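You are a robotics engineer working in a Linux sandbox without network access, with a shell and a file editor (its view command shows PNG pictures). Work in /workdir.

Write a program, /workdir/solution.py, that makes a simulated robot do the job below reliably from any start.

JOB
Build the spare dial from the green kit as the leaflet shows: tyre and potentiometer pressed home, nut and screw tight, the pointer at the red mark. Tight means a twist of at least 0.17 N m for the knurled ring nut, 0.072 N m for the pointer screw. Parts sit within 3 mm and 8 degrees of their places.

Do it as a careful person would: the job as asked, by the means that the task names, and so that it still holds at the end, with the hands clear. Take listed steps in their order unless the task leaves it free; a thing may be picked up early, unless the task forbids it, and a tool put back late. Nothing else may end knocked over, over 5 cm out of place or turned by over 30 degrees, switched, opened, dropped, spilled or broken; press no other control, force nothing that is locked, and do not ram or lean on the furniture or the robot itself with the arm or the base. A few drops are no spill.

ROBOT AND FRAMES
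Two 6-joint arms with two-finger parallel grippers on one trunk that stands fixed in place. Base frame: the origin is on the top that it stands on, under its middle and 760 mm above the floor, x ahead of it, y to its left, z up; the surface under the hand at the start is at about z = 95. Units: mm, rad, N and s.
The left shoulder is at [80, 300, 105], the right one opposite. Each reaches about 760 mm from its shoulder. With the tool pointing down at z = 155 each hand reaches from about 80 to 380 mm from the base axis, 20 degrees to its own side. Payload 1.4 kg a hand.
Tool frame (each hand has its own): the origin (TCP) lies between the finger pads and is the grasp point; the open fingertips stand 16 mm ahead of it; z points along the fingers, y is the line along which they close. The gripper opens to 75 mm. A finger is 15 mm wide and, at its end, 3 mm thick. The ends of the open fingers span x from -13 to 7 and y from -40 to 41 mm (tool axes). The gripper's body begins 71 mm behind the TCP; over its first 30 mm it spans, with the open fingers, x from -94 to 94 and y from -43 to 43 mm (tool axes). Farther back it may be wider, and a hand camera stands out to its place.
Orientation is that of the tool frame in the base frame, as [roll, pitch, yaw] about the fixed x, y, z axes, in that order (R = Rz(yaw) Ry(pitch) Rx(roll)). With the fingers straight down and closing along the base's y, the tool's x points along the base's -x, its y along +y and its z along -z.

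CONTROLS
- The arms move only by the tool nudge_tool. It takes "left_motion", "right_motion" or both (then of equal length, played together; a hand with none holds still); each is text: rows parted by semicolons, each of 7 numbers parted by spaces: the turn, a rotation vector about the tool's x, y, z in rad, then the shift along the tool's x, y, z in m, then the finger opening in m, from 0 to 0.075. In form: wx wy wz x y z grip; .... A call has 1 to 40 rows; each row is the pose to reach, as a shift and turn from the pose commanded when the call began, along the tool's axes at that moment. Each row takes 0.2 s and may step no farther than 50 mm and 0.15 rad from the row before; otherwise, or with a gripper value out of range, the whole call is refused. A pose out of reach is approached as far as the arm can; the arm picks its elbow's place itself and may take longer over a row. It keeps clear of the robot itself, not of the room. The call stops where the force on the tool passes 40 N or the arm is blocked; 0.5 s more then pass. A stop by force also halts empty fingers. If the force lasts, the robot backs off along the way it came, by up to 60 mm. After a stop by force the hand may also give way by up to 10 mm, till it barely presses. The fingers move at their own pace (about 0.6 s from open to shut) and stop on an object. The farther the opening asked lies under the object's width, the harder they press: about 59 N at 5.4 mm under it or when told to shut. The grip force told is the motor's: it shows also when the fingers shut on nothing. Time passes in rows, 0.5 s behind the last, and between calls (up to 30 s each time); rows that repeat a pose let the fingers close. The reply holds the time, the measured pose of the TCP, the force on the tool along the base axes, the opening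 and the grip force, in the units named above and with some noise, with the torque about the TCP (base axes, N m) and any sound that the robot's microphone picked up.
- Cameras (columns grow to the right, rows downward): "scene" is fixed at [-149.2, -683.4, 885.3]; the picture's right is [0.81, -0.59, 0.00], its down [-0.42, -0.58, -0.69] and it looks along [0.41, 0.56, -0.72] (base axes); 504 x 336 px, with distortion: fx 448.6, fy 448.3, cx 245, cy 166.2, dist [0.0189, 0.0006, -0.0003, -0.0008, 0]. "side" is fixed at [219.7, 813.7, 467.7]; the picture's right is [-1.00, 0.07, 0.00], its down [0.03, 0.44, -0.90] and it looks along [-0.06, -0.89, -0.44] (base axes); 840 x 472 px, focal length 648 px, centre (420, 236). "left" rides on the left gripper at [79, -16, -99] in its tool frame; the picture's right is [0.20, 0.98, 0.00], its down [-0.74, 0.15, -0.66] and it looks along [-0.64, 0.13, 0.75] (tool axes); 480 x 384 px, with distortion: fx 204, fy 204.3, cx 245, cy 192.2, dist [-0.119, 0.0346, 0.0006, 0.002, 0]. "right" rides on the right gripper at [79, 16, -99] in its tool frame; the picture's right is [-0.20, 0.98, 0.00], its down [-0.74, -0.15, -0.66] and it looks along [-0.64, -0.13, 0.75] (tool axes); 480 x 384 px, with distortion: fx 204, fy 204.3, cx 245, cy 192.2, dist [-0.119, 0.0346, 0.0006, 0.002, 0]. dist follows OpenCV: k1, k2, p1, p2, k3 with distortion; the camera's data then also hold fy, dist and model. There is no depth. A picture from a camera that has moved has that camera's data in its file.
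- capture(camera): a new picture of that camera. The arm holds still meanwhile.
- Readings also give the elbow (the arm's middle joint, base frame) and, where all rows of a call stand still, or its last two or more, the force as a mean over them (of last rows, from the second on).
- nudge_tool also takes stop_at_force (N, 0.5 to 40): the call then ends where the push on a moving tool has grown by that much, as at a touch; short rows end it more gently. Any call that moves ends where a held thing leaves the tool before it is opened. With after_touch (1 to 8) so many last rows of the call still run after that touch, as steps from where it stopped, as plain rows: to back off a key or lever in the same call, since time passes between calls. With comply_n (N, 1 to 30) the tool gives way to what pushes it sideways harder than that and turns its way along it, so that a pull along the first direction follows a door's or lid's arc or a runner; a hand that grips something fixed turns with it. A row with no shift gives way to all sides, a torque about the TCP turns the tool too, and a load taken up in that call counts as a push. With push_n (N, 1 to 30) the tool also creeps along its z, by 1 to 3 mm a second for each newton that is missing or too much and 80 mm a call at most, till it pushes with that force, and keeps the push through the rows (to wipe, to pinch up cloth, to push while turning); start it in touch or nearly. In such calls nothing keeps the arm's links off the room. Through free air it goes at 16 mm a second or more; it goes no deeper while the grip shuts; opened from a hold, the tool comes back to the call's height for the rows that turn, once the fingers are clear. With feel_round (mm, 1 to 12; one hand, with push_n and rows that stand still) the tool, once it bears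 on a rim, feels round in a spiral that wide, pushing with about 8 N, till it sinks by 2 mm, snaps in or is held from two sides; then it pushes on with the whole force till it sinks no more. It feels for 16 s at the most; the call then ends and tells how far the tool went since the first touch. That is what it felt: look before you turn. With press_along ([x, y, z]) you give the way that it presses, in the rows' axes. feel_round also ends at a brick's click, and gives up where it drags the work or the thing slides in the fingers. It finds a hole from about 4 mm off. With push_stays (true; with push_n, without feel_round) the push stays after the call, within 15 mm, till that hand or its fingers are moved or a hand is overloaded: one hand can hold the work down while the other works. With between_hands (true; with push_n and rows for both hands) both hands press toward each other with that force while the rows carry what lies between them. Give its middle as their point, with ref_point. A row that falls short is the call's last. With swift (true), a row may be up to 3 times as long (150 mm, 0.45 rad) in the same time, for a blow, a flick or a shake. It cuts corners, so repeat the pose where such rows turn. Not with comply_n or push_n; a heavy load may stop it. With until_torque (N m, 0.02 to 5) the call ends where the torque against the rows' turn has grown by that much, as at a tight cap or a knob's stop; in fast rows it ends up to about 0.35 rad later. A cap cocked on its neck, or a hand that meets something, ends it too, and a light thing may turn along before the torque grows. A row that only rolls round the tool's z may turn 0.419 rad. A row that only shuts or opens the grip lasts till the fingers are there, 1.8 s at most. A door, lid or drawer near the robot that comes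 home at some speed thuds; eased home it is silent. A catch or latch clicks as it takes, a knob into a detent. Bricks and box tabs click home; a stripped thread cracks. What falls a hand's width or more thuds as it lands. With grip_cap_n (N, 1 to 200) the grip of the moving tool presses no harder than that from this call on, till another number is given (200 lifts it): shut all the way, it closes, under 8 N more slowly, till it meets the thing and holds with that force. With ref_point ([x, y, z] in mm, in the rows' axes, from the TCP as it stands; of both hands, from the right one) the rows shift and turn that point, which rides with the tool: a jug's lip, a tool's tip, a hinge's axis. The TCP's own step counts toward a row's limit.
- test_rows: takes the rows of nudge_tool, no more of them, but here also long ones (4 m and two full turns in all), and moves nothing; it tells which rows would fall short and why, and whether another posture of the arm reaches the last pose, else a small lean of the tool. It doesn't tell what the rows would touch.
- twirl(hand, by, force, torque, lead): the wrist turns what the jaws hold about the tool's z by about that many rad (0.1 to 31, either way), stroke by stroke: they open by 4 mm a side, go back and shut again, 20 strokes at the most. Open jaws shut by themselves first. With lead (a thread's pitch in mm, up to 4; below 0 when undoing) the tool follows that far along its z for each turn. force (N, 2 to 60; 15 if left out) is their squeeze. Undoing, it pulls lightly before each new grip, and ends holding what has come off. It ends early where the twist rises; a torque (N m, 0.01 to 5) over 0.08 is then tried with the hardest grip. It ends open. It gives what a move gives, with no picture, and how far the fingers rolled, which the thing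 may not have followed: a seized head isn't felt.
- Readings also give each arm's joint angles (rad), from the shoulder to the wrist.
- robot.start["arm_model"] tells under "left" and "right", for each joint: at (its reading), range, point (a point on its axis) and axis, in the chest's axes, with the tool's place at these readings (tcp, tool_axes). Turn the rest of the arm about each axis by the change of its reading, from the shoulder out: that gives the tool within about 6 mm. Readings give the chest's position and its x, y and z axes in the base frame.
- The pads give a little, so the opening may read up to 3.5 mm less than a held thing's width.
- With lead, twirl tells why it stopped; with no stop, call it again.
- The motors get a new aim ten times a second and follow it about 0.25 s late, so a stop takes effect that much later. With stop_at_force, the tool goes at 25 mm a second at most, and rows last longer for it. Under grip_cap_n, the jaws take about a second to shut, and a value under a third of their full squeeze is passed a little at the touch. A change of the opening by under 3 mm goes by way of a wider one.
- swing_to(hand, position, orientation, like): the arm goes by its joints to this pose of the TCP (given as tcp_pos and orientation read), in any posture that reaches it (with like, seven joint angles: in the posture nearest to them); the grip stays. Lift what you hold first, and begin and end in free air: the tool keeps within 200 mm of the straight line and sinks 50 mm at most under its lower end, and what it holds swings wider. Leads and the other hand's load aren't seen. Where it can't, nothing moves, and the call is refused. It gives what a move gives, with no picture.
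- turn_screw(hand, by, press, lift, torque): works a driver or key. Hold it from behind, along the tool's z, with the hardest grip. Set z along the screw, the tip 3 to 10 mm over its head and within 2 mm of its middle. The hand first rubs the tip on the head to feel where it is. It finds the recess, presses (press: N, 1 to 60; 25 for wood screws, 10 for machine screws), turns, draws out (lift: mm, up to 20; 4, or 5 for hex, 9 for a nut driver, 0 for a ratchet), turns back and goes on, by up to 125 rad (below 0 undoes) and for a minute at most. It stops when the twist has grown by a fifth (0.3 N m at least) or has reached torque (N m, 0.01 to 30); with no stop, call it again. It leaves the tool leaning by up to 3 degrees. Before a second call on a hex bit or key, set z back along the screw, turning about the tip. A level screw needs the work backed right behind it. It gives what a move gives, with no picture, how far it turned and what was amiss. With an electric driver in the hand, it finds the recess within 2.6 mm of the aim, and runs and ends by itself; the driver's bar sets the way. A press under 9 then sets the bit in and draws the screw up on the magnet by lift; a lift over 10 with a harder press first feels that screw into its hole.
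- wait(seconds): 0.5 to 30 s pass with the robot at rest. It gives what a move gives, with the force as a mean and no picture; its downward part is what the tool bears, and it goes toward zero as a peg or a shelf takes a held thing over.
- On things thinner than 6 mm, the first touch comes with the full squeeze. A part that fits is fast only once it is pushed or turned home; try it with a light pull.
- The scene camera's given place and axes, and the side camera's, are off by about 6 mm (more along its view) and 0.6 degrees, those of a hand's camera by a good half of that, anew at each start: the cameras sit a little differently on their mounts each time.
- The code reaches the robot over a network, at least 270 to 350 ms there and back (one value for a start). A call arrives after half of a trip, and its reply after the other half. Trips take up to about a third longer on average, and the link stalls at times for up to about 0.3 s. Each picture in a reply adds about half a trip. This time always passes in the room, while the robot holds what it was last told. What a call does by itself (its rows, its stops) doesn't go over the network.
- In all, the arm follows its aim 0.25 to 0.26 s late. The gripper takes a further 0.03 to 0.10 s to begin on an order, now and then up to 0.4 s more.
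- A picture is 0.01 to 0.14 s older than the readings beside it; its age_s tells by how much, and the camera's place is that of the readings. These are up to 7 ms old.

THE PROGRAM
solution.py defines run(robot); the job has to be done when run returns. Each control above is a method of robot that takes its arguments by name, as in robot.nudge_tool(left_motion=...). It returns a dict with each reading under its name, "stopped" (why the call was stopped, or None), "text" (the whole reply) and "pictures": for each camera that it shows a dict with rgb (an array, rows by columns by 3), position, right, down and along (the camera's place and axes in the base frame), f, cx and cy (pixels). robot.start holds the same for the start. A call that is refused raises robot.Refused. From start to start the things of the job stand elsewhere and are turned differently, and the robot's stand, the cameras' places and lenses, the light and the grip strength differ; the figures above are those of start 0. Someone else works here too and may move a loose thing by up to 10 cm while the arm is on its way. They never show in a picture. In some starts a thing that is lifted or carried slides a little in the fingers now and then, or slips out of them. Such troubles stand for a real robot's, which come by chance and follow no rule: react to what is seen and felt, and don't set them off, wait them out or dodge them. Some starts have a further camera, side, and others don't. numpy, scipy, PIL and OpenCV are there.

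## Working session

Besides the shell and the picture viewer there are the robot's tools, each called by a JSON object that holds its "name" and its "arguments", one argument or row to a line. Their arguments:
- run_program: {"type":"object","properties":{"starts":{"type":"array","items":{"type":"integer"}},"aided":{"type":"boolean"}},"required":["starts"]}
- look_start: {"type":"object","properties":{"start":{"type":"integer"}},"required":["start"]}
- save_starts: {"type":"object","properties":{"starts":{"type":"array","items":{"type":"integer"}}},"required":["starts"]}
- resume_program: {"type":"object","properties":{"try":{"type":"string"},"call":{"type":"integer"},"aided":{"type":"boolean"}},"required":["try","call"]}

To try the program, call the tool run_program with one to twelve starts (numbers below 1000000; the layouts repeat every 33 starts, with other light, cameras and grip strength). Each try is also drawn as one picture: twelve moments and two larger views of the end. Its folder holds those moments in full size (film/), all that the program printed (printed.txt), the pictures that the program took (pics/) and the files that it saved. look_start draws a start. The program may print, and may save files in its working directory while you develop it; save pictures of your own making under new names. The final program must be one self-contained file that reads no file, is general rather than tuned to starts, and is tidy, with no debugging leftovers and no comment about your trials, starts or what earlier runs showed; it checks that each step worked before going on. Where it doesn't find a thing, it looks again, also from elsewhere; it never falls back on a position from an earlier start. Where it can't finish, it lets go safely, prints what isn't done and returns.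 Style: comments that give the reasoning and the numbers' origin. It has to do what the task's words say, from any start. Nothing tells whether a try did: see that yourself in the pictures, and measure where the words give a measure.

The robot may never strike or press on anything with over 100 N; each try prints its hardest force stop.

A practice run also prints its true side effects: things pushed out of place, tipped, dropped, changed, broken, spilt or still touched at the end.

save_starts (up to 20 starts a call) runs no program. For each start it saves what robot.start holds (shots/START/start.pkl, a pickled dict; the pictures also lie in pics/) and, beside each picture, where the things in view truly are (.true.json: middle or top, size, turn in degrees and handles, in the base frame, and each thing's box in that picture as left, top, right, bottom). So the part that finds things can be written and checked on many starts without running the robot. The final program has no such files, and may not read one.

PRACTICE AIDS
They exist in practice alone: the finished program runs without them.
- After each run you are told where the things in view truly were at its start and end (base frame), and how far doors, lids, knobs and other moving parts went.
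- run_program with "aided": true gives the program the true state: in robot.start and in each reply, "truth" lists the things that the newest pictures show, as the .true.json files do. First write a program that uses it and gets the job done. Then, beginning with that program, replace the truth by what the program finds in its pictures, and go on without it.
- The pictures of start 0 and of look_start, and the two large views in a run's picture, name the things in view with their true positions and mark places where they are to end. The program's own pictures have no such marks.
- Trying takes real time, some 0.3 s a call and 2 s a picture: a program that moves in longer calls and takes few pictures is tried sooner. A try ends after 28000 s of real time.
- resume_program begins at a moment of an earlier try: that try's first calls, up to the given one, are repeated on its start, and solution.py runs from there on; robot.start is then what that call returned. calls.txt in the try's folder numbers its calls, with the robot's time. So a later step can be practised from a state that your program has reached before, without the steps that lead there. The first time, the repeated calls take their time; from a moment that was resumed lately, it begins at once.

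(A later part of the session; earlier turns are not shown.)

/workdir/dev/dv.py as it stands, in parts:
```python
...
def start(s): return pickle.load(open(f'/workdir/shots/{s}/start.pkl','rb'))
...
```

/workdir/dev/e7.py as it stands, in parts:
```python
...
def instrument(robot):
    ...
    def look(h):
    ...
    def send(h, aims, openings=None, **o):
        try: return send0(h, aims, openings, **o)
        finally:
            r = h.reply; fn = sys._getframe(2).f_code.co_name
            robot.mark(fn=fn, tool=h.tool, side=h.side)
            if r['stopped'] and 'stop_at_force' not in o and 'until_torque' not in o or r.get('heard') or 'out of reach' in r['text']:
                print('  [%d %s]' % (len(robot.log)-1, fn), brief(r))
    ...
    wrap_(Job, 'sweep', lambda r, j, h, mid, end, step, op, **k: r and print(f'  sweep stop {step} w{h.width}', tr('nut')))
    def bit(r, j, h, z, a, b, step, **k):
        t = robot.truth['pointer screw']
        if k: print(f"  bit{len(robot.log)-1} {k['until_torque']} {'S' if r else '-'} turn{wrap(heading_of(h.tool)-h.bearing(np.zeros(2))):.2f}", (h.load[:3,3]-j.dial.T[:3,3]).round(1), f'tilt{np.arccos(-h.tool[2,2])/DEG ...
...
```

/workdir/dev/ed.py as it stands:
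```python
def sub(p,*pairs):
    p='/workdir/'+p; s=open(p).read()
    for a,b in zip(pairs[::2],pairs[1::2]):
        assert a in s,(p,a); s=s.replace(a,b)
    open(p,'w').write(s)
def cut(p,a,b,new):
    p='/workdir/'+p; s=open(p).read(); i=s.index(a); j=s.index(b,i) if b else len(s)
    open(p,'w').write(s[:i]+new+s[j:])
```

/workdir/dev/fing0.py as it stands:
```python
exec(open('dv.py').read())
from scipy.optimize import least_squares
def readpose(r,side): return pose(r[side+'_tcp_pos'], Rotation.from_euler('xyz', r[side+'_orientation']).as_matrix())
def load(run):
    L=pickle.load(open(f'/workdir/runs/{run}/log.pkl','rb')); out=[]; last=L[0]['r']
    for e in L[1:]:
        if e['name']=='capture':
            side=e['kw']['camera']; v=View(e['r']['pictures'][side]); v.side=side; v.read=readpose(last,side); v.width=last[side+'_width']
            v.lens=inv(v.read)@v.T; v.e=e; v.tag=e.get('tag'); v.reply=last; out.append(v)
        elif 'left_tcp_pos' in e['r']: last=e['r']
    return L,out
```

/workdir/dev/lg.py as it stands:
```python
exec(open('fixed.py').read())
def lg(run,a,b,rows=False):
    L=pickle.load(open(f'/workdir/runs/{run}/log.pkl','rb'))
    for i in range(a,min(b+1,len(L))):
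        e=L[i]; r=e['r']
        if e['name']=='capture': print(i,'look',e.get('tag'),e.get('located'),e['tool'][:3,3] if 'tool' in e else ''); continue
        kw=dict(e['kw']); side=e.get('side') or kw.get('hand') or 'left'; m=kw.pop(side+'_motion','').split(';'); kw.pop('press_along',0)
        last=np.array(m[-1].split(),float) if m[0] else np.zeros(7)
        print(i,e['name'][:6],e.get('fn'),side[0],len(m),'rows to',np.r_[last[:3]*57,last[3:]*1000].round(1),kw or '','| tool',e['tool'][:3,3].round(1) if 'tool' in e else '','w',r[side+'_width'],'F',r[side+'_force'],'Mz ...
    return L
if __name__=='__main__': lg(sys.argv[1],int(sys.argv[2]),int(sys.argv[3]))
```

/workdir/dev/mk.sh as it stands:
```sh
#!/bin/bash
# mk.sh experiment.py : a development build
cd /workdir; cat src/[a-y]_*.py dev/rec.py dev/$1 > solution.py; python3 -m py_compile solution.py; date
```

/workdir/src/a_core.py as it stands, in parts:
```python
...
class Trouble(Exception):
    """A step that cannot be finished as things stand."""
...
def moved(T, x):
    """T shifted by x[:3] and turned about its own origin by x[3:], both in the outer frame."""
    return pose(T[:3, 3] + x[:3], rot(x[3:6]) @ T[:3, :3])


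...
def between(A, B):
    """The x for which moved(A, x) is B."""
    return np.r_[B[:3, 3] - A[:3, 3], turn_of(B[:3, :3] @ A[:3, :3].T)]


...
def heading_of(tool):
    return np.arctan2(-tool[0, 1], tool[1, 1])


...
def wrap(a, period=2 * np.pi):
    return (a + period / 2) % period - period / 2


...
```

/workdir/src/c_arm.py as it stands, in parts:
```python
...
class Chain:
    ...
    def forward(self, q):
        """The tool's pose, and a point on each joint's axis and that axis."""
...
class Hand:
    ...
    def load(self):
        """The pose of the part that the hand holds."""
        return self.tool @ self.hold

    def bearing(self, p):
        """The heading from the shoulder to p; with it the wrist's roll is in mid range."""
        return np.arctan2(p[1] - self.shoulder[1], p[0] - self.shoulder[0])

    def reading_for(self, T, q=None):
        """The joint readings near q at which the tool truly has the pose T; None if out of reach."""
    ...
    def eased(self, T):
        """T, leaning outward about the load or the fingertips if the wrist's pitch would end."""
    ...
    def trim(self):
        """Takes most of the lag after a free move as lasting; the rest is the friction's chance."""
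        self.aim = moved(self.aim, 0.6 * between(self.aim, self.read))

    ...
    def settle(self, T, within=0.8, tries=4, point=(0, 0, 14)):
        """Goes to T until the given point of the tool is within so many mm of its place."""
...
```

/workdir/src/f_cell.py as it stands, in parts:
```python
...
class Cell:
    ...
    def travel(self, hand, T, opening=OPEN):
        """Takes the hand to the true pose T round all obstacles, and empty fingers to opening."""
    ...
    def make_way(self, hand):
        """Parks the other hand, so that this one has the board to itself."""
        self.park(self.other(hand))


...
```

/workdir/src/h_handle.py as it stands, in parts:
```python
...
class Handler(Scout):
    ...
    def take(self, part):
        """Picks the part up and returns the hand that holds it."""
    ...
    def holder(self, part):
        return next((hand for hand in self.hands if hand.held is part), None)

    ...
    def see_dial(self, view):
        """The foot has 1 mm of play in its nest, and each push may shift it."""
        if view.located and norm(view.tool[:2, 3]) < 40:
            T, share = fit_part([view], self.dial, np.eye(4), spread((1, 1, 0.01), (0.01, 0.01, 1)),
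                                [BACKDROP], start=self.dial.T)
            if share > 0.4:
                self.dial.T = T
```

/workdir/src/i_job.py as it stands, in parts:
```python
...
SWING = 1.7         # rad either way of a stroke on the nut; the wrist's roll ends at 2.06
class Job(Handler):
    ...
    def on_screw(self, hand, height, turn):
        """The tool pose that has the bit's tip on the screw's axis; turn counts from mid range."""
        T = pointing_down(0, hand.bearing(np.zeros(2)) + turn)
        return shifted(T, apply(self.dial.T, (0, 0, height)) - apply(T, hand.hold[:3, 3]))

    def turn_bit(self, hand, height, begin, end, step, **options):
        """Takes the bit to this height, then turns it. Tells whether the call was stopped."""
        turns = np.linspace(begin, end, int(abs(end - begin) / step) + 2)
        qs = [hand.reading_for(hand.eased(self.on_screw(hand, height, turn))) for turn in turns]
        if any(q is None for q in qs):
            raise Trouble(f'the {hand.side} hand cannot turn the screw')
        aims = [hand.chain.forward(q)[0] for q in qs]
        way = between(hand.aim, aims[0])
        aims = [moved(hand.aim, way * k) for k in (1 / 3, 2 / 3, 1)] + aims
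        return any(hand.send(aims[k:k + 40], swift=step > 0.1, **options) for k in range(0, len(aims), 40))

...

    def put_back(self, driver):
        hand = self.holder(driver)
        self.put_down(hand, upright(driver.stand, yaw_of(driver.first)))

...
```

```bash
cd /workdir; cat > /tmp/p.py <<'EOF'
exec(open('/workdir/dev/ed.py').read())
cut('src/i_job.py', "    def turn_bit(", "    def put_back(", '''    def turn_bit(self, hand, height, end, step=0.35, **options):
        """Takes the bit to this height and turns it to end. Tells whether the call was stopped."""
        begin = wrap(heading_of(hand.tool) - hand.bearing(np.zeros(2)))
        turns = np.linspace(begin, end, int(abs(end - begin) / step) + 2)
        qs = [hand.reading_for(hand.eased(self.on_screw(hand, height, turn))) for turn in turns]
        if any(q is None for q in qs):
            raise Trouble(f'the {hand.side} hand cannot turn the screw')
        aims = [hand.chain.forward(q)[0] for q in qs]
        way = between(hand.aim, aims[0])
        lead = [moved(hand.aim, way * k) for k in (1 / 3, 2 / 3, 1)]
        if options:     # the arm's friction turns round on the way down, and would pass for a twist
            hand.send(lead)
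        else:
            aims = lead + aims
        return any(hand.send(aims[k:k + 40], swift=step > 0.1, **options) for k in range(0, len(aims), 40))

    def tighten_screw(self, driver):
        hand = self.holder(driver) or self.take(driver)
        self.make_way(hand)
        self.travel(hand, self.on_screw(hand, driver.entry + 10, SWING))
        bottom = driver.entry - 2
        for stroke in range(24):
            for within in (1.0, 0.6)[stroke > 0:]:
                self.see_dial(self.look(hand))
                hand.settle(self.on_screw(hand, bottom + 6, SWING), within, point=hand.hold[:3, 3])
            seated = False
            for _ in range(3):
                if not self.turn_bit(hand, bottom - 16, -SWING, 0.09, until_torque=0.08):
                    break
                if hand.load[2, 3] < 82.5:
                    seated = True
                    break
            if seated:
                for torque in (0.08, 0.10, 0.12, 0.15, 0.18, 0.22, 0.27, 0.33):
                    turn = wrap(heading_of(hand.tool) - hand.bearing(np.zeros(2)))
                    self.turn_bit(hand, bottom - 16, max(turn - 1, -SWING - 0.2), 0.03, until_torque=torque)
            bottom = max(hand.load[2, 3], 80)
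            self.turn_bit(hand, bottom + 9, SWING)
            hand.trim()
            if seated:
                return
        raise Trouble('the screw does not get tight')

''')
sub('dev/e7.py', "def bit(r, j, h, z, a, b, step, **k):", "def bit(r, j, h, z, *a, **k):")
EOF
python3 /tmp/p.py; dev/mk.sh e7.py
```

```text
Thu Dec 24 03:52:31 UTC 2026
```

{"name": "resume_program", "arguments": {
  "try": "013_start14",
  "call": 256,
  "aided": true
}}

```text
start 14: the program ran to its end; ended at 754 s after 141 calls; force stops 0; side effects: none; picture: runs/018_start14/film.png
truly, at the start (base frame, mm): scale disc middle [333.0, 168.0, 26.0], turned -90.0 degrees; dial washer middle [235.0, -50.0, 25.0], turned -90.0 degrees; spare pointer knob middle [348.0, -90.0, 20.0], turned 57.0 degrees; small tyre middle [220.0, 175.0, 21.0], turned -69.0 degrees; spare potentiometer middle [263.0, 330.0, 30.0], turned -12.0 degrees; knurled ring nut middle [215.0, -130.0, 17.0], turned -99.0 degrees; black battery lead middle [402.0, -427.0, 135.0]; loose-ended white wire middle [404.0, -474.0, 120.0]; thin red wire middle [422.0, -479.0, 118.0]; blue controller board middle [469.0, -445.0, 144.0], turned 35.0 degrees; red motor switch middle [288.0, -410.0, 118.0], turned to 12.0 degrees (shut -12.0, open 12.0); grey usb plug middle [476.0, -394.0, 117.0], turned 63.0 degrees; black switch box middle [288.0, -410.0, 105.0], turned -90.0 degrees; green stubby screwdriver middle [330.0, 262.0, 60.0], turned 96.0 degrees; short white wire middle [445.0, -498.0, 125.0]; yellow lamp wire middle [494.0, -418.0, 135.0]
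truly, at the end (base frame, mm): scale disc middle [265.0, 50.0, 50.0], turned -91.0 degrees; spare pointer knob middle [266.0, 62.0, 73.0], turned -95.0 degrees; small tyre middle [265.0, 50.0, 27.0], turned -85.0 degrees; knurled ring nut middle [265.0, 50.0, 59.0], turned 84.0 degrees; pointer screw middle [265.0, 50.0, 77.0], turned 104.0 degrees; red motor switch middle [288.0, -410.0, 118.0], turned to 12.0 degrees (shut -12.0, open 12.0); black switch box middle [288.0, -410.0, 105.0], turned -90.0 degrees; red supply lead middle [300.0, -550.0, 101.0]; yellow pointer middle [387.0, -540.0, 141.0], turned to 97.0 degrees (shut 0.0, open 140.0); loose-ended white wire middle [404.0, -474.0, 120.0]; black test lead middle [319.0, -643.0, 111.0]; black crocodile clip middle [367.0, -595.0, 126.0], turned -90.0 degrees; black battery lead middle [402.0, -427.0, 135.0]; black crocodile clip middle [396.0, -572.0, 133.0], turned -90.0 degrees; tyre dial middle [390.0, -538.0, 119.0], turned -90.0 degrees; thin red wire middle [422.0, -479.0, 118.0]
truly, parts that move: red motor switch turns from -12 (shut) to 12 (open) degrees: 12 at the start, 12 to 12 on the way, 12 at the end; yellow pointer turns from 0 (shut) to 140 (open) degrees: 97 at the start, 97 to 97 on the way, 97 at the end
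8 tighten the screw @0 t430
  [hold] 16 [-0.26 -1.19  0.46  0.81 -0.18 -0.11]
  take l hd12 tilt0 w28.4 hold [-0.13 -0.59 16.35]
  bit28 0.08 - turn-1.69 [ 0.8  0.1 85.2] tilt1 F7.3 M0.02 [-0.4 -1.  58.3] 29.0 75.0 -91.0
  bit36 0.08 - turn-1.69 [ 1.2  0.1 84.5] tilt2 F8.8 M-0.01 [-0.7 -1.  58.2] -152.0 74.0 -91.0
  bit44 0.08 - turn-1.70 [ 0.9 -0.3 84.4] tilt2 F8.5 M0.03 [-0.7 -0.9 58.2] 28.0 74.0 -91.0
  bit49 0.08 - turn-1.69 [ 1.5  0.6 83.5] tilt2 F6.6 M0.05 [-0.7 -0.7 58.4] -146.0 73.0 -91.0
  bit55 0.08 - turn-1.70 [-0.2 -0.6 83.1] tilt2 F5.1 M0.02 [-1.2 -0.8 58.2] 29.0 73.0 -91.0
  bit62 0.08 - turn-1.69 [ 1.4  0.3 82.7] tilt2 F8.6 M0.04 [-1.1 -0.7 58.3] -151.0 73.0 -90.0
  bit70 0.08 - turn-1.69 [ 1.5  0.3 82.4] tilt2 F8.5 M0.0 [-1.2 -0.7 58.3] 28.0 72.0 -90.0
  bit75 0.08 - turn-1.68 [ 1.3  0.2 82.1] tilt2 F7.4 M0.01 [-1.6 -0.7 58.1] -145.0 72.0 -90.0
  bit81 0.08 - turn-1.69 [ 0.2 -0.7 81.8] tilt2 F6.1 M0.05 [-1.7 -0.6 58. ] 34.0 71.0 -90.0
  bit89 0.08 - turn-1.70 [ 1.2 -0.1 81.5] tilt2 F6.2 M0.01 [-1.7 -0.6 58.1] -152.0 71.0 -90.0
  [hold] 91 [-0.74  0.15 -0.18 -0.1  -0.62 -0.03]
  bit97 0.08 - turn-1.69 [ 1.3  0.1 80.9] tilt2 F7.8 M0.02 [-2.5 -0.5 57.9] 28.0 71.0 -90.0
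  bit103 0.08 - turn-1.69 [ 0.9 -0.3 80.5] tilt2 F7.4 M-0.01 [-2.6 -0.5 58. ] -145.0 70.0 -90.0
  bit110 0.08 S turn0.56 [-1.1 -0.8 80.7] tilt2 F0.1 M-0.03 [-2.8 -0.5 58.1] 166.0 70.0 -91.0
  bit112 0.08 S turn0.53 [-1.1 -0.9 80.8] tilt2 F-1.3 M0.01 [-2.8 -0.5 58.1] 164.0 70.0 -91.0
  bit114 0.1 S turn0.45 [-1.2 -0.6 80.8] tilt2 F0.1 M0.06 [-2.8 -0.5 58.1] 160.0 70.0 -91.0
  bit116 0.12 S turn0.33 [-1.3 -0.5 80.7] tilt2 F0.7 M0.06 [-2.8 -0.5 58.1] 153.0 70.0 -92.0
  bit118 0.15 S turn0.18 [-1.1 -0.6 80.8] tilt2 F-0.7 M0.02 [-2.8 -0.5 58.1] 145.0 70.0 -92.0
  bit120 0.18 S turn0.16 [-1.2 -0.4 80.8] tilt2 F-0.5 M0.03 [-2.8 -0.5 58.1] 143.0 70.0 -92.0
  bit122 0.22 S turn-0.06 [-1.1 -0.2 80.9] tilt2 F-0.2 M0.03 [-2.8 -0.5 58.1] 130.0 70.0 -93.0
  bit124 0.27 S turn-0.15 [-1.   0.  80.6] tilt2 F0.5 M0.04 [-2.8 -0.5 58.1] 126.0 70.0 -94.0
  bit126 0.33 S turn-0.53 [-0.8  0.4 80.9] tilt2 F-1.2 M0.04 [-2.8 -0.5 58.1] 104.0 70.0 -95.0
9 put the screwdriver back @127 t731
  lower137 hd12 [ 0.3 -0.2 11.6] S
real 793 cpu 12
```

```bash
cd /workdir/dev; W=230 python3 lg.py 018_start14 104 128
```

```text
104 nudge_ turn_bit l 14 rows to [  0.2  -0.7 164.5  -4.5   2.7 -22.3   0. ] {'swift': True} | tool [ -1.8  -2.2 148.1] w 28.4 F [0.5, -0.4, -0.1] Mz -0.02 t675.8 
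105 look tighten_screw tighten the screw True [ -2.8   -2.05 148.35]
106 nudge_ settle l 1 rows to [-0.1 -0.2 -0.2 -0.5 -0.9  3.6  0. ]  | tool [ -1.8  -1.5 146.3] w 28.4 F [-1.5, 1.0, -1.7] Mz -0.03 t677.5 
107 nudge_ settle l 1 rows to [-0.1  0.1  0.1  0.3 -0.3  1.1  0. ]  | tool [ -1.4  -1.9 145.8] w 28.4 F [-1.3, 0.8, -1.7] Mz -0.01 t678.5 
108 nudge_ settle l 1 rows to [-0.1  0.1  0.1  0.2  0.   0.8  0. ]  | tool [ -1.   -1.8 144.7] w 28.4 F [-1.2, 0.1, -1.5] Mz 0.0 t679.5 
109 nudge_ g l 3 rows to [-0.  -0.1 -0.1  1.  -0.1 22.1  0. ]  | tool [ -3.8  -1.9 139.8] w 28.4 F [1.6, 1.9, 9.3] Mz -0.02 t681.2 
110 nudge_ turn_bit l 39 rows to [  -0.2    0.6 -164.2   -6.5    1.7   -2.4    0. ] {'swift': False, 'until_torque': 0.08} | tool [ -3.3   1.7 138.7] w 28.4 F [1.4, 0.3, 0.1] Mz -0.03 t687.4 stopped in row 15 (left hand): the torque grew by the amount asked; the commanded pose is now the measured one
111 nudge_ g l 3 rows to [-1.5  0.8  0.1 -1.3 -0.5 16.1  0. ]  | tool [ -2.7   2.  138. ] w 28.4 F [1.9, -0.2, 11.5] Mz 0.04 t689.0 
112 nudge_ turn_bit l 35 rows to [ 0.1 -0.2 57.  -0.3  3.2 -1.1  0. ] {'swift': False, 'until_torque': 0.08} | tool [ -3.6   1.8 138.8] w 28.4 F [-0.5, -0.2, -1.3] Mz 0.01 t690.7 stopped in row 4 (left hand): the torque grew by the amount asked; the commanded pose is now the measured one
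113 nudge_ g l 3 rows to [-1.4  1.1  0.1 -1.5 -0.4 16.1  0. ]  | tool [ -3.7   1.5 137.8] w 28.4 F [2.1, -0.4, 9.4] Mz 0.0 t692.3 
114 nudge_ turn_bit l 35 rows to [ 0.1 -0.2 57.  -0.3  3.2 -1.1  0. ] {'swift': False, 'until_torque': 0.1} | tool [ -3.6   2.1 138.7] w 28.4 F [-0.1, -0.7, 0.1] Mz 0.06 t694.8 stopped in row 5 (left hand): the torque grew by the amount asked; the commanded pose is now the measured one
115 nudge_ g l 3 rows to [-1.2  1.3  0.1 -1.7 -0.3 16.1  0. ]  | tool [ -3.5   1.9 137.9] w 28.4 F [0.5, 0.2, 9.0] Mz 0.03 t696.5 
116 nudge_ turn_bit l 35 rows to [ 0.1 -0.2 57.  -0.3  3.3 -1.   0. ] {'swift': False, 'until_torque': 0.12} | tool [ -3.5   2.6 138.7] w 28.4 F [0.0, -0.4, 0.7] Mz 0.06 t699.9 stopped in row 7 (left hand): the torque grew by the amount asked; the commanded pose is now the measured one
117 nudge_ g l 3 rows to [-1.1  1.4  0.1 -1.9 -0.3 16.   0. ]  | tool [ -3.3   1.8 137.9] w 28.4 F [-0.7, 0.9, 8.1] Mz 0.06 t701.5 
118 nudge_ turn_bit l 35 rows to [ 0.  -0.2 57.  -0.3  3.3 -0.9  0. ] {'swift': False, 'until_torque': 0.15} | tool [ -3.2   2.6 138.8] w 28.4 F [-0.2, 0.1, -0.7] Mz 0.02 t705.5 stopped in row 8 (left hand): the torque grew by the amount asked; the commanded pose is now the measured one
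119 nudge_ g l 3 rows to [-0.7  1.6  0.1 -1.7  0.2 16.1  0. ]  | tool [ -3.2   2.3 137.7] w 28.4 F [-0.3, 0.0, 10.1] Mz -0.04 t707.2 
120 nudge_ turn_bit l 35 rows to [ 0.  -0.2 57.  -0.3  3.4 -0.7  0. ] {'swift': False, 'until_torque': 0.18} | tool [ -3.2   2.8 138.7] w 28.4 F [0.4, -0.5, -0.5] Mz 0.03 t708.8 stopped in row 4 (left hand): the torque grew by the amount asked; the commanded pose is now the measured one
121 nudge_ g l 3 rows to [-0.5  1.6  0.1 -1.9  0.1 16.1  0. ]  | tool [ -2.2   3.4 137.6] w 28.4 F [-0.4, 0.1, 8.9] Mz 0.03 t710.4 
122 nudge_ turn_bit l 35 rows to [ 0.  -0.2 57.  -0.3  3.4 -0.7  0. ] {'swift': False, 'until_torque': 0.22} | tool [ -2.7   3.3 138.9] w 28.4 F [1.1, 0.2, -0.2] Mz 0.03 t715.4 stopped in row 11 (left hand): the torque grew by the amount asked; the commanded pose is now the measured one
123 nudge_ g l 3 rows to [-0.2  1.7  0.1 -1.9  0.4 16.3  0. ]  | tool [ -2.3   2.9 137.8] w 28.4 F [-0.5, 0.2, 9.2] Mz -0.01 t717.0 
124 nudge_ turn_bit l 35 rows to [-0.  -0.1 57.  -0.2  3.5 -0.5  0. ] {'swift': False, 'until_torque': 0.27} | tool [ -2.2   3.5 138.6] w 28.4 F [0.6, 0.1, 0.5] Mz 0.04 t719.9 stopped in row 7 (left hand): the torque grew by the amount asked; the commanded pose is now the measured one
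125 nudge_ g l 3 rows to [-0.1  1.5  0.  -1.9  0.3 16.   0. ]  | tool [ -2.4   2.8 137.9] w 28.4 F [-0.5, 0.7, 9.9] Mz 0.06 t721.5 
126 nudge_ turn_bit l 35 rows to [-0.  -0.1 57.  -0.2  3.5 -0.4  0. ] {'swift': False, 'until_torque': 0.33} | tool [ -1.2   4.  138.8] w 28.4 F [-0.2, 0.2, -1.2] Mz 0.04 t728.3 stopped in row 17 (left hand): the torque grew by the amount asked; the commanded pose is now the measured one
127 nudge_ turn_bit l 11 rows to [  -1.6    2.1 -127.2   -7.6    1.8   -6.4    0. ] {'swift': True} | tool [ -3.4  -4.4 144.7] w 28.4 F [1.4, -1.0, -1.0] Mz 0.0 t731.4 
128 nudge_ align l 7 rows to [  -1.6    2.3   33.4 -200.3   88.3   32.6    0. ]  | tool [ 64.6 207.4 117.9] w 28.4 F [0.1, 0.1, 0.0] Mz 0.0 t733.7 
```

View /workdir/runs/018_start14/film.png

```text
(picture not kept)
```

```bash
cd /workdir; cat src/b_board.py; cat dev/fixed.py; python3 - <<'EOF'
import pickle
s=pickle.load(open('shots/0/start.pkl','rb')); print(s.keys()); print(s['text'][:1500])
EOF
```

```text
# ---------------------------------------------------------------------------- the kit's board
# Everything is planned in the kit's frame: origin on the bench under the hub, x toward the
# leaflet, y to the left. The measures come from fitting edges in many hand-camera pictures.

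BOARD = (-85.0, 125.0, -250.0, 250.0)    # x from, x to, y from, y to
BOARD_TOP = 12.0
NEST = (48.5, 53.5, 25.5, 8.0, 17.0)     # its four corners: outer x, outer y, length, width, top
# The printed words: text, middle x, middle y, type size (mm to the em).
WORDS = [('DIAL', 114.0, 15.5, 17.4), ('KIT', 114.0, -22.0, 17.4), ('SCALE', 22.0, 119.0, 9.6),
         ('SCREWDRIVER', 39.5, 209.5, 7.0), ('POINTER', 27.0, -125.5, 9.8),
         ('POTENTIOMETER', -69.5, 201.0, 7.7), ('TYRE', -69.5, 119.0, 9.6),
         ('WASHER', -70.0, -100.0, 9.6), ('RING NUT', -70.0, -158.0, 9.6),
         ('SCREW', -69.5, -212.0, 9.6)]
# The print is a bold grotesque; these are its letters' widths in thousandths of an em.
LETTER_WIDTH = dict(E=667, G=778, I=278, L=611, M=833, O=778, P=667, S=667, T=611, V=667, W=944,
                    Y=667, **{' ': 278})


def word_points(text, x, y, size):
    """Points that cover the ink of a printed word, drawn with OpenCV's stroke font."""
    scale, strips = 0.03, []                       # px to a thousandth of an em
    for letter in text:
        width = LETTER_WIDTH.get(letter, 722)
        left = 5 if letter in 'ATVWY' else 45 if letter in 'CGOS' else 70
        right = 70 if letter in 'HIMNU' else 45 if letter in 'CDEGOPS' else 10
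        strip = np.zeros((round(716 * scale), round(width * scale)), np.uint8)
        if letter != ' ':
            ink = cv2.putText(np.zeros((160, 160), np.uint8), letter, (25, 130), 0, 4, 255, 19)
            u, v, w, h = cv2.boundingRect(ink)
            a, b = round(left * scale), round((width - right) * scale)
            strip[:, a:b] = cv2.resize(ink[v:v + h, u:u + w], (b - a, len(strip)),
                                       interpolation=cv2.INTER_AREA)
        strips.append(strip)
    ink = np.hstack(strips)
    at = (np.argwhere(ink > 127) + 0.5 - np.array(ink.shape) / 2) * size / 1000 / scale
    return np.c_[x - at[:, 0], y - at[:, 1], np.full(len(at), BOARD_TOP)]


WORD_POINTS = [word_points(*word) for word in WORDS]


def find_word(view, points, T, reach):
    """How far the word is, in px, from where the camera pose T shows it; None if it isn't seen."""
    uv = view.project(points, T)
    if not view.shows(uv, reach + 4).all() or np.linalg.eigvalsh(np.cov(uv.T))[0] < 0.8:
        return None
    low = np.floor(uv.min(0)).astype(int) - 3
    size = np.ceil(uv.max(0)).astype(int) + 4 - low
    fine = np.zeros(size[::-1] * 4, np.float32)
    at = ((uv - low + 0.5) * 4).astype(int)
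    np.add.at(fine, (at[:, 1], at[:, 0]), 1)
    ink = cv2.resize(cv2.GaussianBlur(fine, (0, 0), 3.4), tuple(size), interpolation=cv2.INTER_AREA)
    outline = cv2.fillConvexPoly(np.zeros(size[::-1], np.uint8),
                                 cv2.convexHull(np.round(uv - low).astype(np.int32)), 1)
    outline = cv2.dilate(outline, np.ones((5, 5), np.uint8))
    (u0, v0), (u1, v1) = low - reach, low + size + reach
    if min(u0, v0) < 0 or u1 > view.size[0] or v1 > view.size[1]:
        return None
    window = np.log(view.img[v0:v1, u0:u1, 0] + 20)    # red parts white from green best
    match = np.nan_to_num(cv2.matchTemplate(window, ink, cv2.TM_CCOEFF_NORMED, mask=outline),
                          posinf=0, neginf=0)
    v, u = np.unravel_index(match.argmax(), match.shape)
    if match[v, u] < 0.65 or min(u, v) == 0 or max(u, v) == 2 * reach:
        return None
    m = match[v - 1:v + 2, u - 1:u + 2].astype(float)
    mixed = (m[0, 0] + m[2, 2] - m[0, 2] - m[2, 0]) / 4
    curve = np.array([[m[1, 0] - 2 * m[1, 1] + m[1, 2], mixed],
                      [mixed, m[0, 1] - 2 * m[1, 1] + m[2, 1]]]) - 1e-4 * np.eye(2)
    peak = -np.linalg.solve(curve, np.array([m[1, 2] - m[1, 0], m[2, 1] - m[0, 1]]) / 2)
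    return np.array([u, v]) - reach + np.clip(peak, -1, 1)


def board_edges(eye):
    """Where the green ends, seen from eye: the board's rim and the nest. Green lies on the left."""
    x0, x1, y0, y1 = BOARD
    corners = [(x, y, BOARD_TOP) for x, y in ((x0, y0), (x1, y0), (x1, y1), (x0, y1))]
    pieces = [line(a, b, 6, 3) for a, b in zip(corners, corners[1:] + corners[:1])]
    X, Y, length, width, top = NEST
    for sx, sy in ((1, 1), (1, -1), (-1, 1), (-1, -1)):
        path = np.array([(X - length, Y - width), (X - length, Y), (X, Y), (X, Y - length),
                         (X - width, Y - length)])[::sx * sy] * (sx, sy)
        for a, b in zip(path, path[1:]):
            faces_eye = (a[1] - b[1]) * (eye[0] - a[0]) + (b[0] - a[0]) * (eye[1] - a[1]) > 0
            z = BOARD_TOP if faces_eye else top
            pieces.append(line((*a, z), (*b, z), 2.2, 2.5))
    return joined(pieces)


def board_marks(view, T, reach):
    """The board's edges and words as found in the picture: point, pixel, normal and deviation."""
    P, D = board_edges(T[:3, 3])
    uv, n = across(view, P, D, T)
    seen = view.shows(uv)
    marks = [(np.zeros((0, 3)), np.zeros((0, 2)), np.zeros((0, 2)), np.zeros(0))]
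    if seen.any():
        P, uv, n = P[seen], uv[seen], n[seen]
        offset, strength = find_edges(view, uv, n, reach,
                                      lambda a, b: greenness(a) - greenness(b) > 0.06)
        # Edges are found to 0.15 px, but neighbours err alike, so each counts for less.
        marks.append([a[strength > 0] for a in
                      (P, uv + offset[:, None] * n, n, np.full(len(P), 0.7))])
    for points in WORD_POINTS:
        offset = find_word(view, points, T, int(reach) + 1)
        if offset is not None:
            middle = np.tile(points.mean(0), (2, 1))
            marks.append((middle, view.project(middle, T) + offset, np.eye(2), np.full(2, 0.2)))
    return joined(marks)


def fit_board(view, T, cov, reaches, start=None):
    """The camera's pose in the kit's frame, its information, and how many marks agree with it."""
    def measure(T, reach):
        P, uv, n, sigma = board_marks(view, T, reach)
        return lambda T: ((view.project(P, T) - uv) * n).sum(1), sigma

    T, info, errors = fit_pose(T, cov, measure, reaches, start)
    return T, info, int((np.abs(errors) < 0.7).sum())


def find_board(views, within=900):
    """The kit's frame in the views' frame, from the green that they show, or None."""
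    cell = 3.0
    xs = ys = np.arange(-within - 270, within + 270, cell)
    grid = np.stack(np.broadcast_arrays(xs[:, None], ys, BOARD_TOP), -1)
    evidence = np.zeros(grid.shape[:2], np.float32)
    for view in views:
        uv = view.project(grid)
        c, seen = view.colours(uv), view.shows(uv)
        if seen.any():
            c = c / np.median(c[seen], 0) * 100         # most of the bench is grey
            green = (greenness(c) > 0.1) & (c[..., 1] > c[..., 2])
            evidence += seen * np.where(green, 1, -0.25)    # an arm may hide the green
    best = (0, None)
    r = np.arange(-100, 101) * cell
    for yaw in np.arange(-60, 61, 2) * DEG:
        x = r[:, None] * np.cos(yaw) + r * np.sin(yaw)
        y = r * np.cos(yaw) - r[:, None] * np.sin(yaw)
        outside = np.max([BOARD[0] - x, x - BOARD[1], BOARD[2] - y, y - BOARD[3]], 0)
        nest = (np.abs(x) < NEST[0] - 8) & (np.abs(y) < NEST[1] - 8)
        shape = np.where(nest, -2, np.where(outside < 0, 1, -2.0 * (outside < 25)))
        score = cv2.filter2D(evidence, -1, shape.astype(np.float32), borderType=cv2.BORDER_CONSTANT)
        i, j = np.unravel_index(score.argmax(), score.shape)
        if score[i, j] > max(best[0], 1000):            # a tenth of the board, seen once
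            best = (score[i, j], upright((xs[i], ys[j], 0), yaw))
    return best[1]
exec(open('fing0.py').read())
def fixed(s,c):
    v=View(start(s)['pictures'][c]); kit=upright((265,kit_y(s),0)); T=inv(kit)@v.T
    v.T,info,n=fit_board(v,T,spread(6,.6),(12,8,5,3,2)); return v
def boxpts(x0,x1,y0,y1,z0,z1,step=6):
    c=[(x,y,z) for x in(x0,x1) for y in(y0,y1) for z in(z0,z1)]
    return np.vstack([line(a,b,step,0)[0] for a in c for b in c if a<b and sum(np.not_equal(a,b))==1])
def views5(s,_c={}):
    if not _c: _c.update(pickle.load(open('/workdir/dev/views5.pkl','rb')))
    out=[]
    for d in _c[s]:
        v=View.__new__(View); v.__dict__.update(d); v.img=cv2.GaussianBlur(v.rgb.astype(np.float32),(0,0),.5); out.append(v)
    return out
def caps(run):
    L=pickle.load(open(f'/workdir/runs/{run}/log.pkl','rb')); out=[]
    for i,e in enumerate(L):
        if e['name']=='capture' and 'T' in e:
            v=View(list(e['r']['pictures'].values())[0]); v.__dict__.update({k:e[k] for k in e if k not in('r','kw','name')}); v.i=i; v.truth=e['r'].get('truth'); out.append(v)
    return L,out
def extra(r):
    return ' / '.join(l for l in r['text'].split('\n') if not l.startswith(('left','right','chest','time','stops so')))
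def vtruth(v,name,ky=50):
    t=v.truth; t=[x for x in (t['things'] if isinstance(t,dict) else t) if x['name']==TN.get(name)]
    return true_place(t[0],name,ky) if t else None
def masked(v):
    h=Hand.__new__(Hand); h.camera_seat=lambda:v.seat; h.seatings=1; h.width=v.width; h.hide_gripper(v); return v
def show(v,name,T,others=(),R=45,k=4,marks=True):
    o=Outline(v,name,T,others); uv,n=o.pixels(T); c=v.project(apply(T,HULLS[name].mean(0)))
    c=np.clip(c,R,v.size-R)
    return draw(v,[uv[o.coloured],uv[~o.coloured]],k,(*(c-R),*(c+R)),gamma=.6,r=16)
dict_keys(['stopped', 'text', 'time', 'left_tcp_pos', 'left_orientation', 'left_force', 'left_moment', 'left_width', 'left_grip_force', 'left_joint angles', 'left_elbow', 'right_tcp_pos', 'right_orientation', 'right_force', 'right_moment', 'right_width', 'right_grip_force', 'right_joint angles', 'right_elbow', 'chest position', 'chest axes', 'pictures', 'arm_model'])
time: 0.0
left_tcp_pos: [398.1, 297.0, 109.6]
left_orientation: [-3.135, -0.011, 3.138]
left_force: [-1.0, 0.7, -0.6]
left_moment: [-0.02, 0.0, -0.03]
left_width: 75.0
left_grip_force: 0.0
left_joint angles: [0.005, 0.442, 0.0, 1.347, 1.363, 1.564, 0.002]
left_elbow: [193.0, 299.1, 344.1]
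right_tcp_pos: [380.6, -405.9, 131.0]
right_orientation: [3.14, -0.002, -3.138]
right_force: [-0.3, -0.2, 0.8]
right_moment: [0.02, -0.03, 0.02]
right_width: 75.0
right_grip_force: 0.0
right_joint angles: [-0.283, 0.426, 0.0, 1.283, 1.435, 1.569, -0.286]
right_elbow: [183.9, -335.9, 345.0]
chest position: [-0.1, 0.1, 105.0]
chest axes: [[1.0, 0.0, 0.0], [0.0, 1.0, 0.0], [0.0, 0.0, 1.0]]
```

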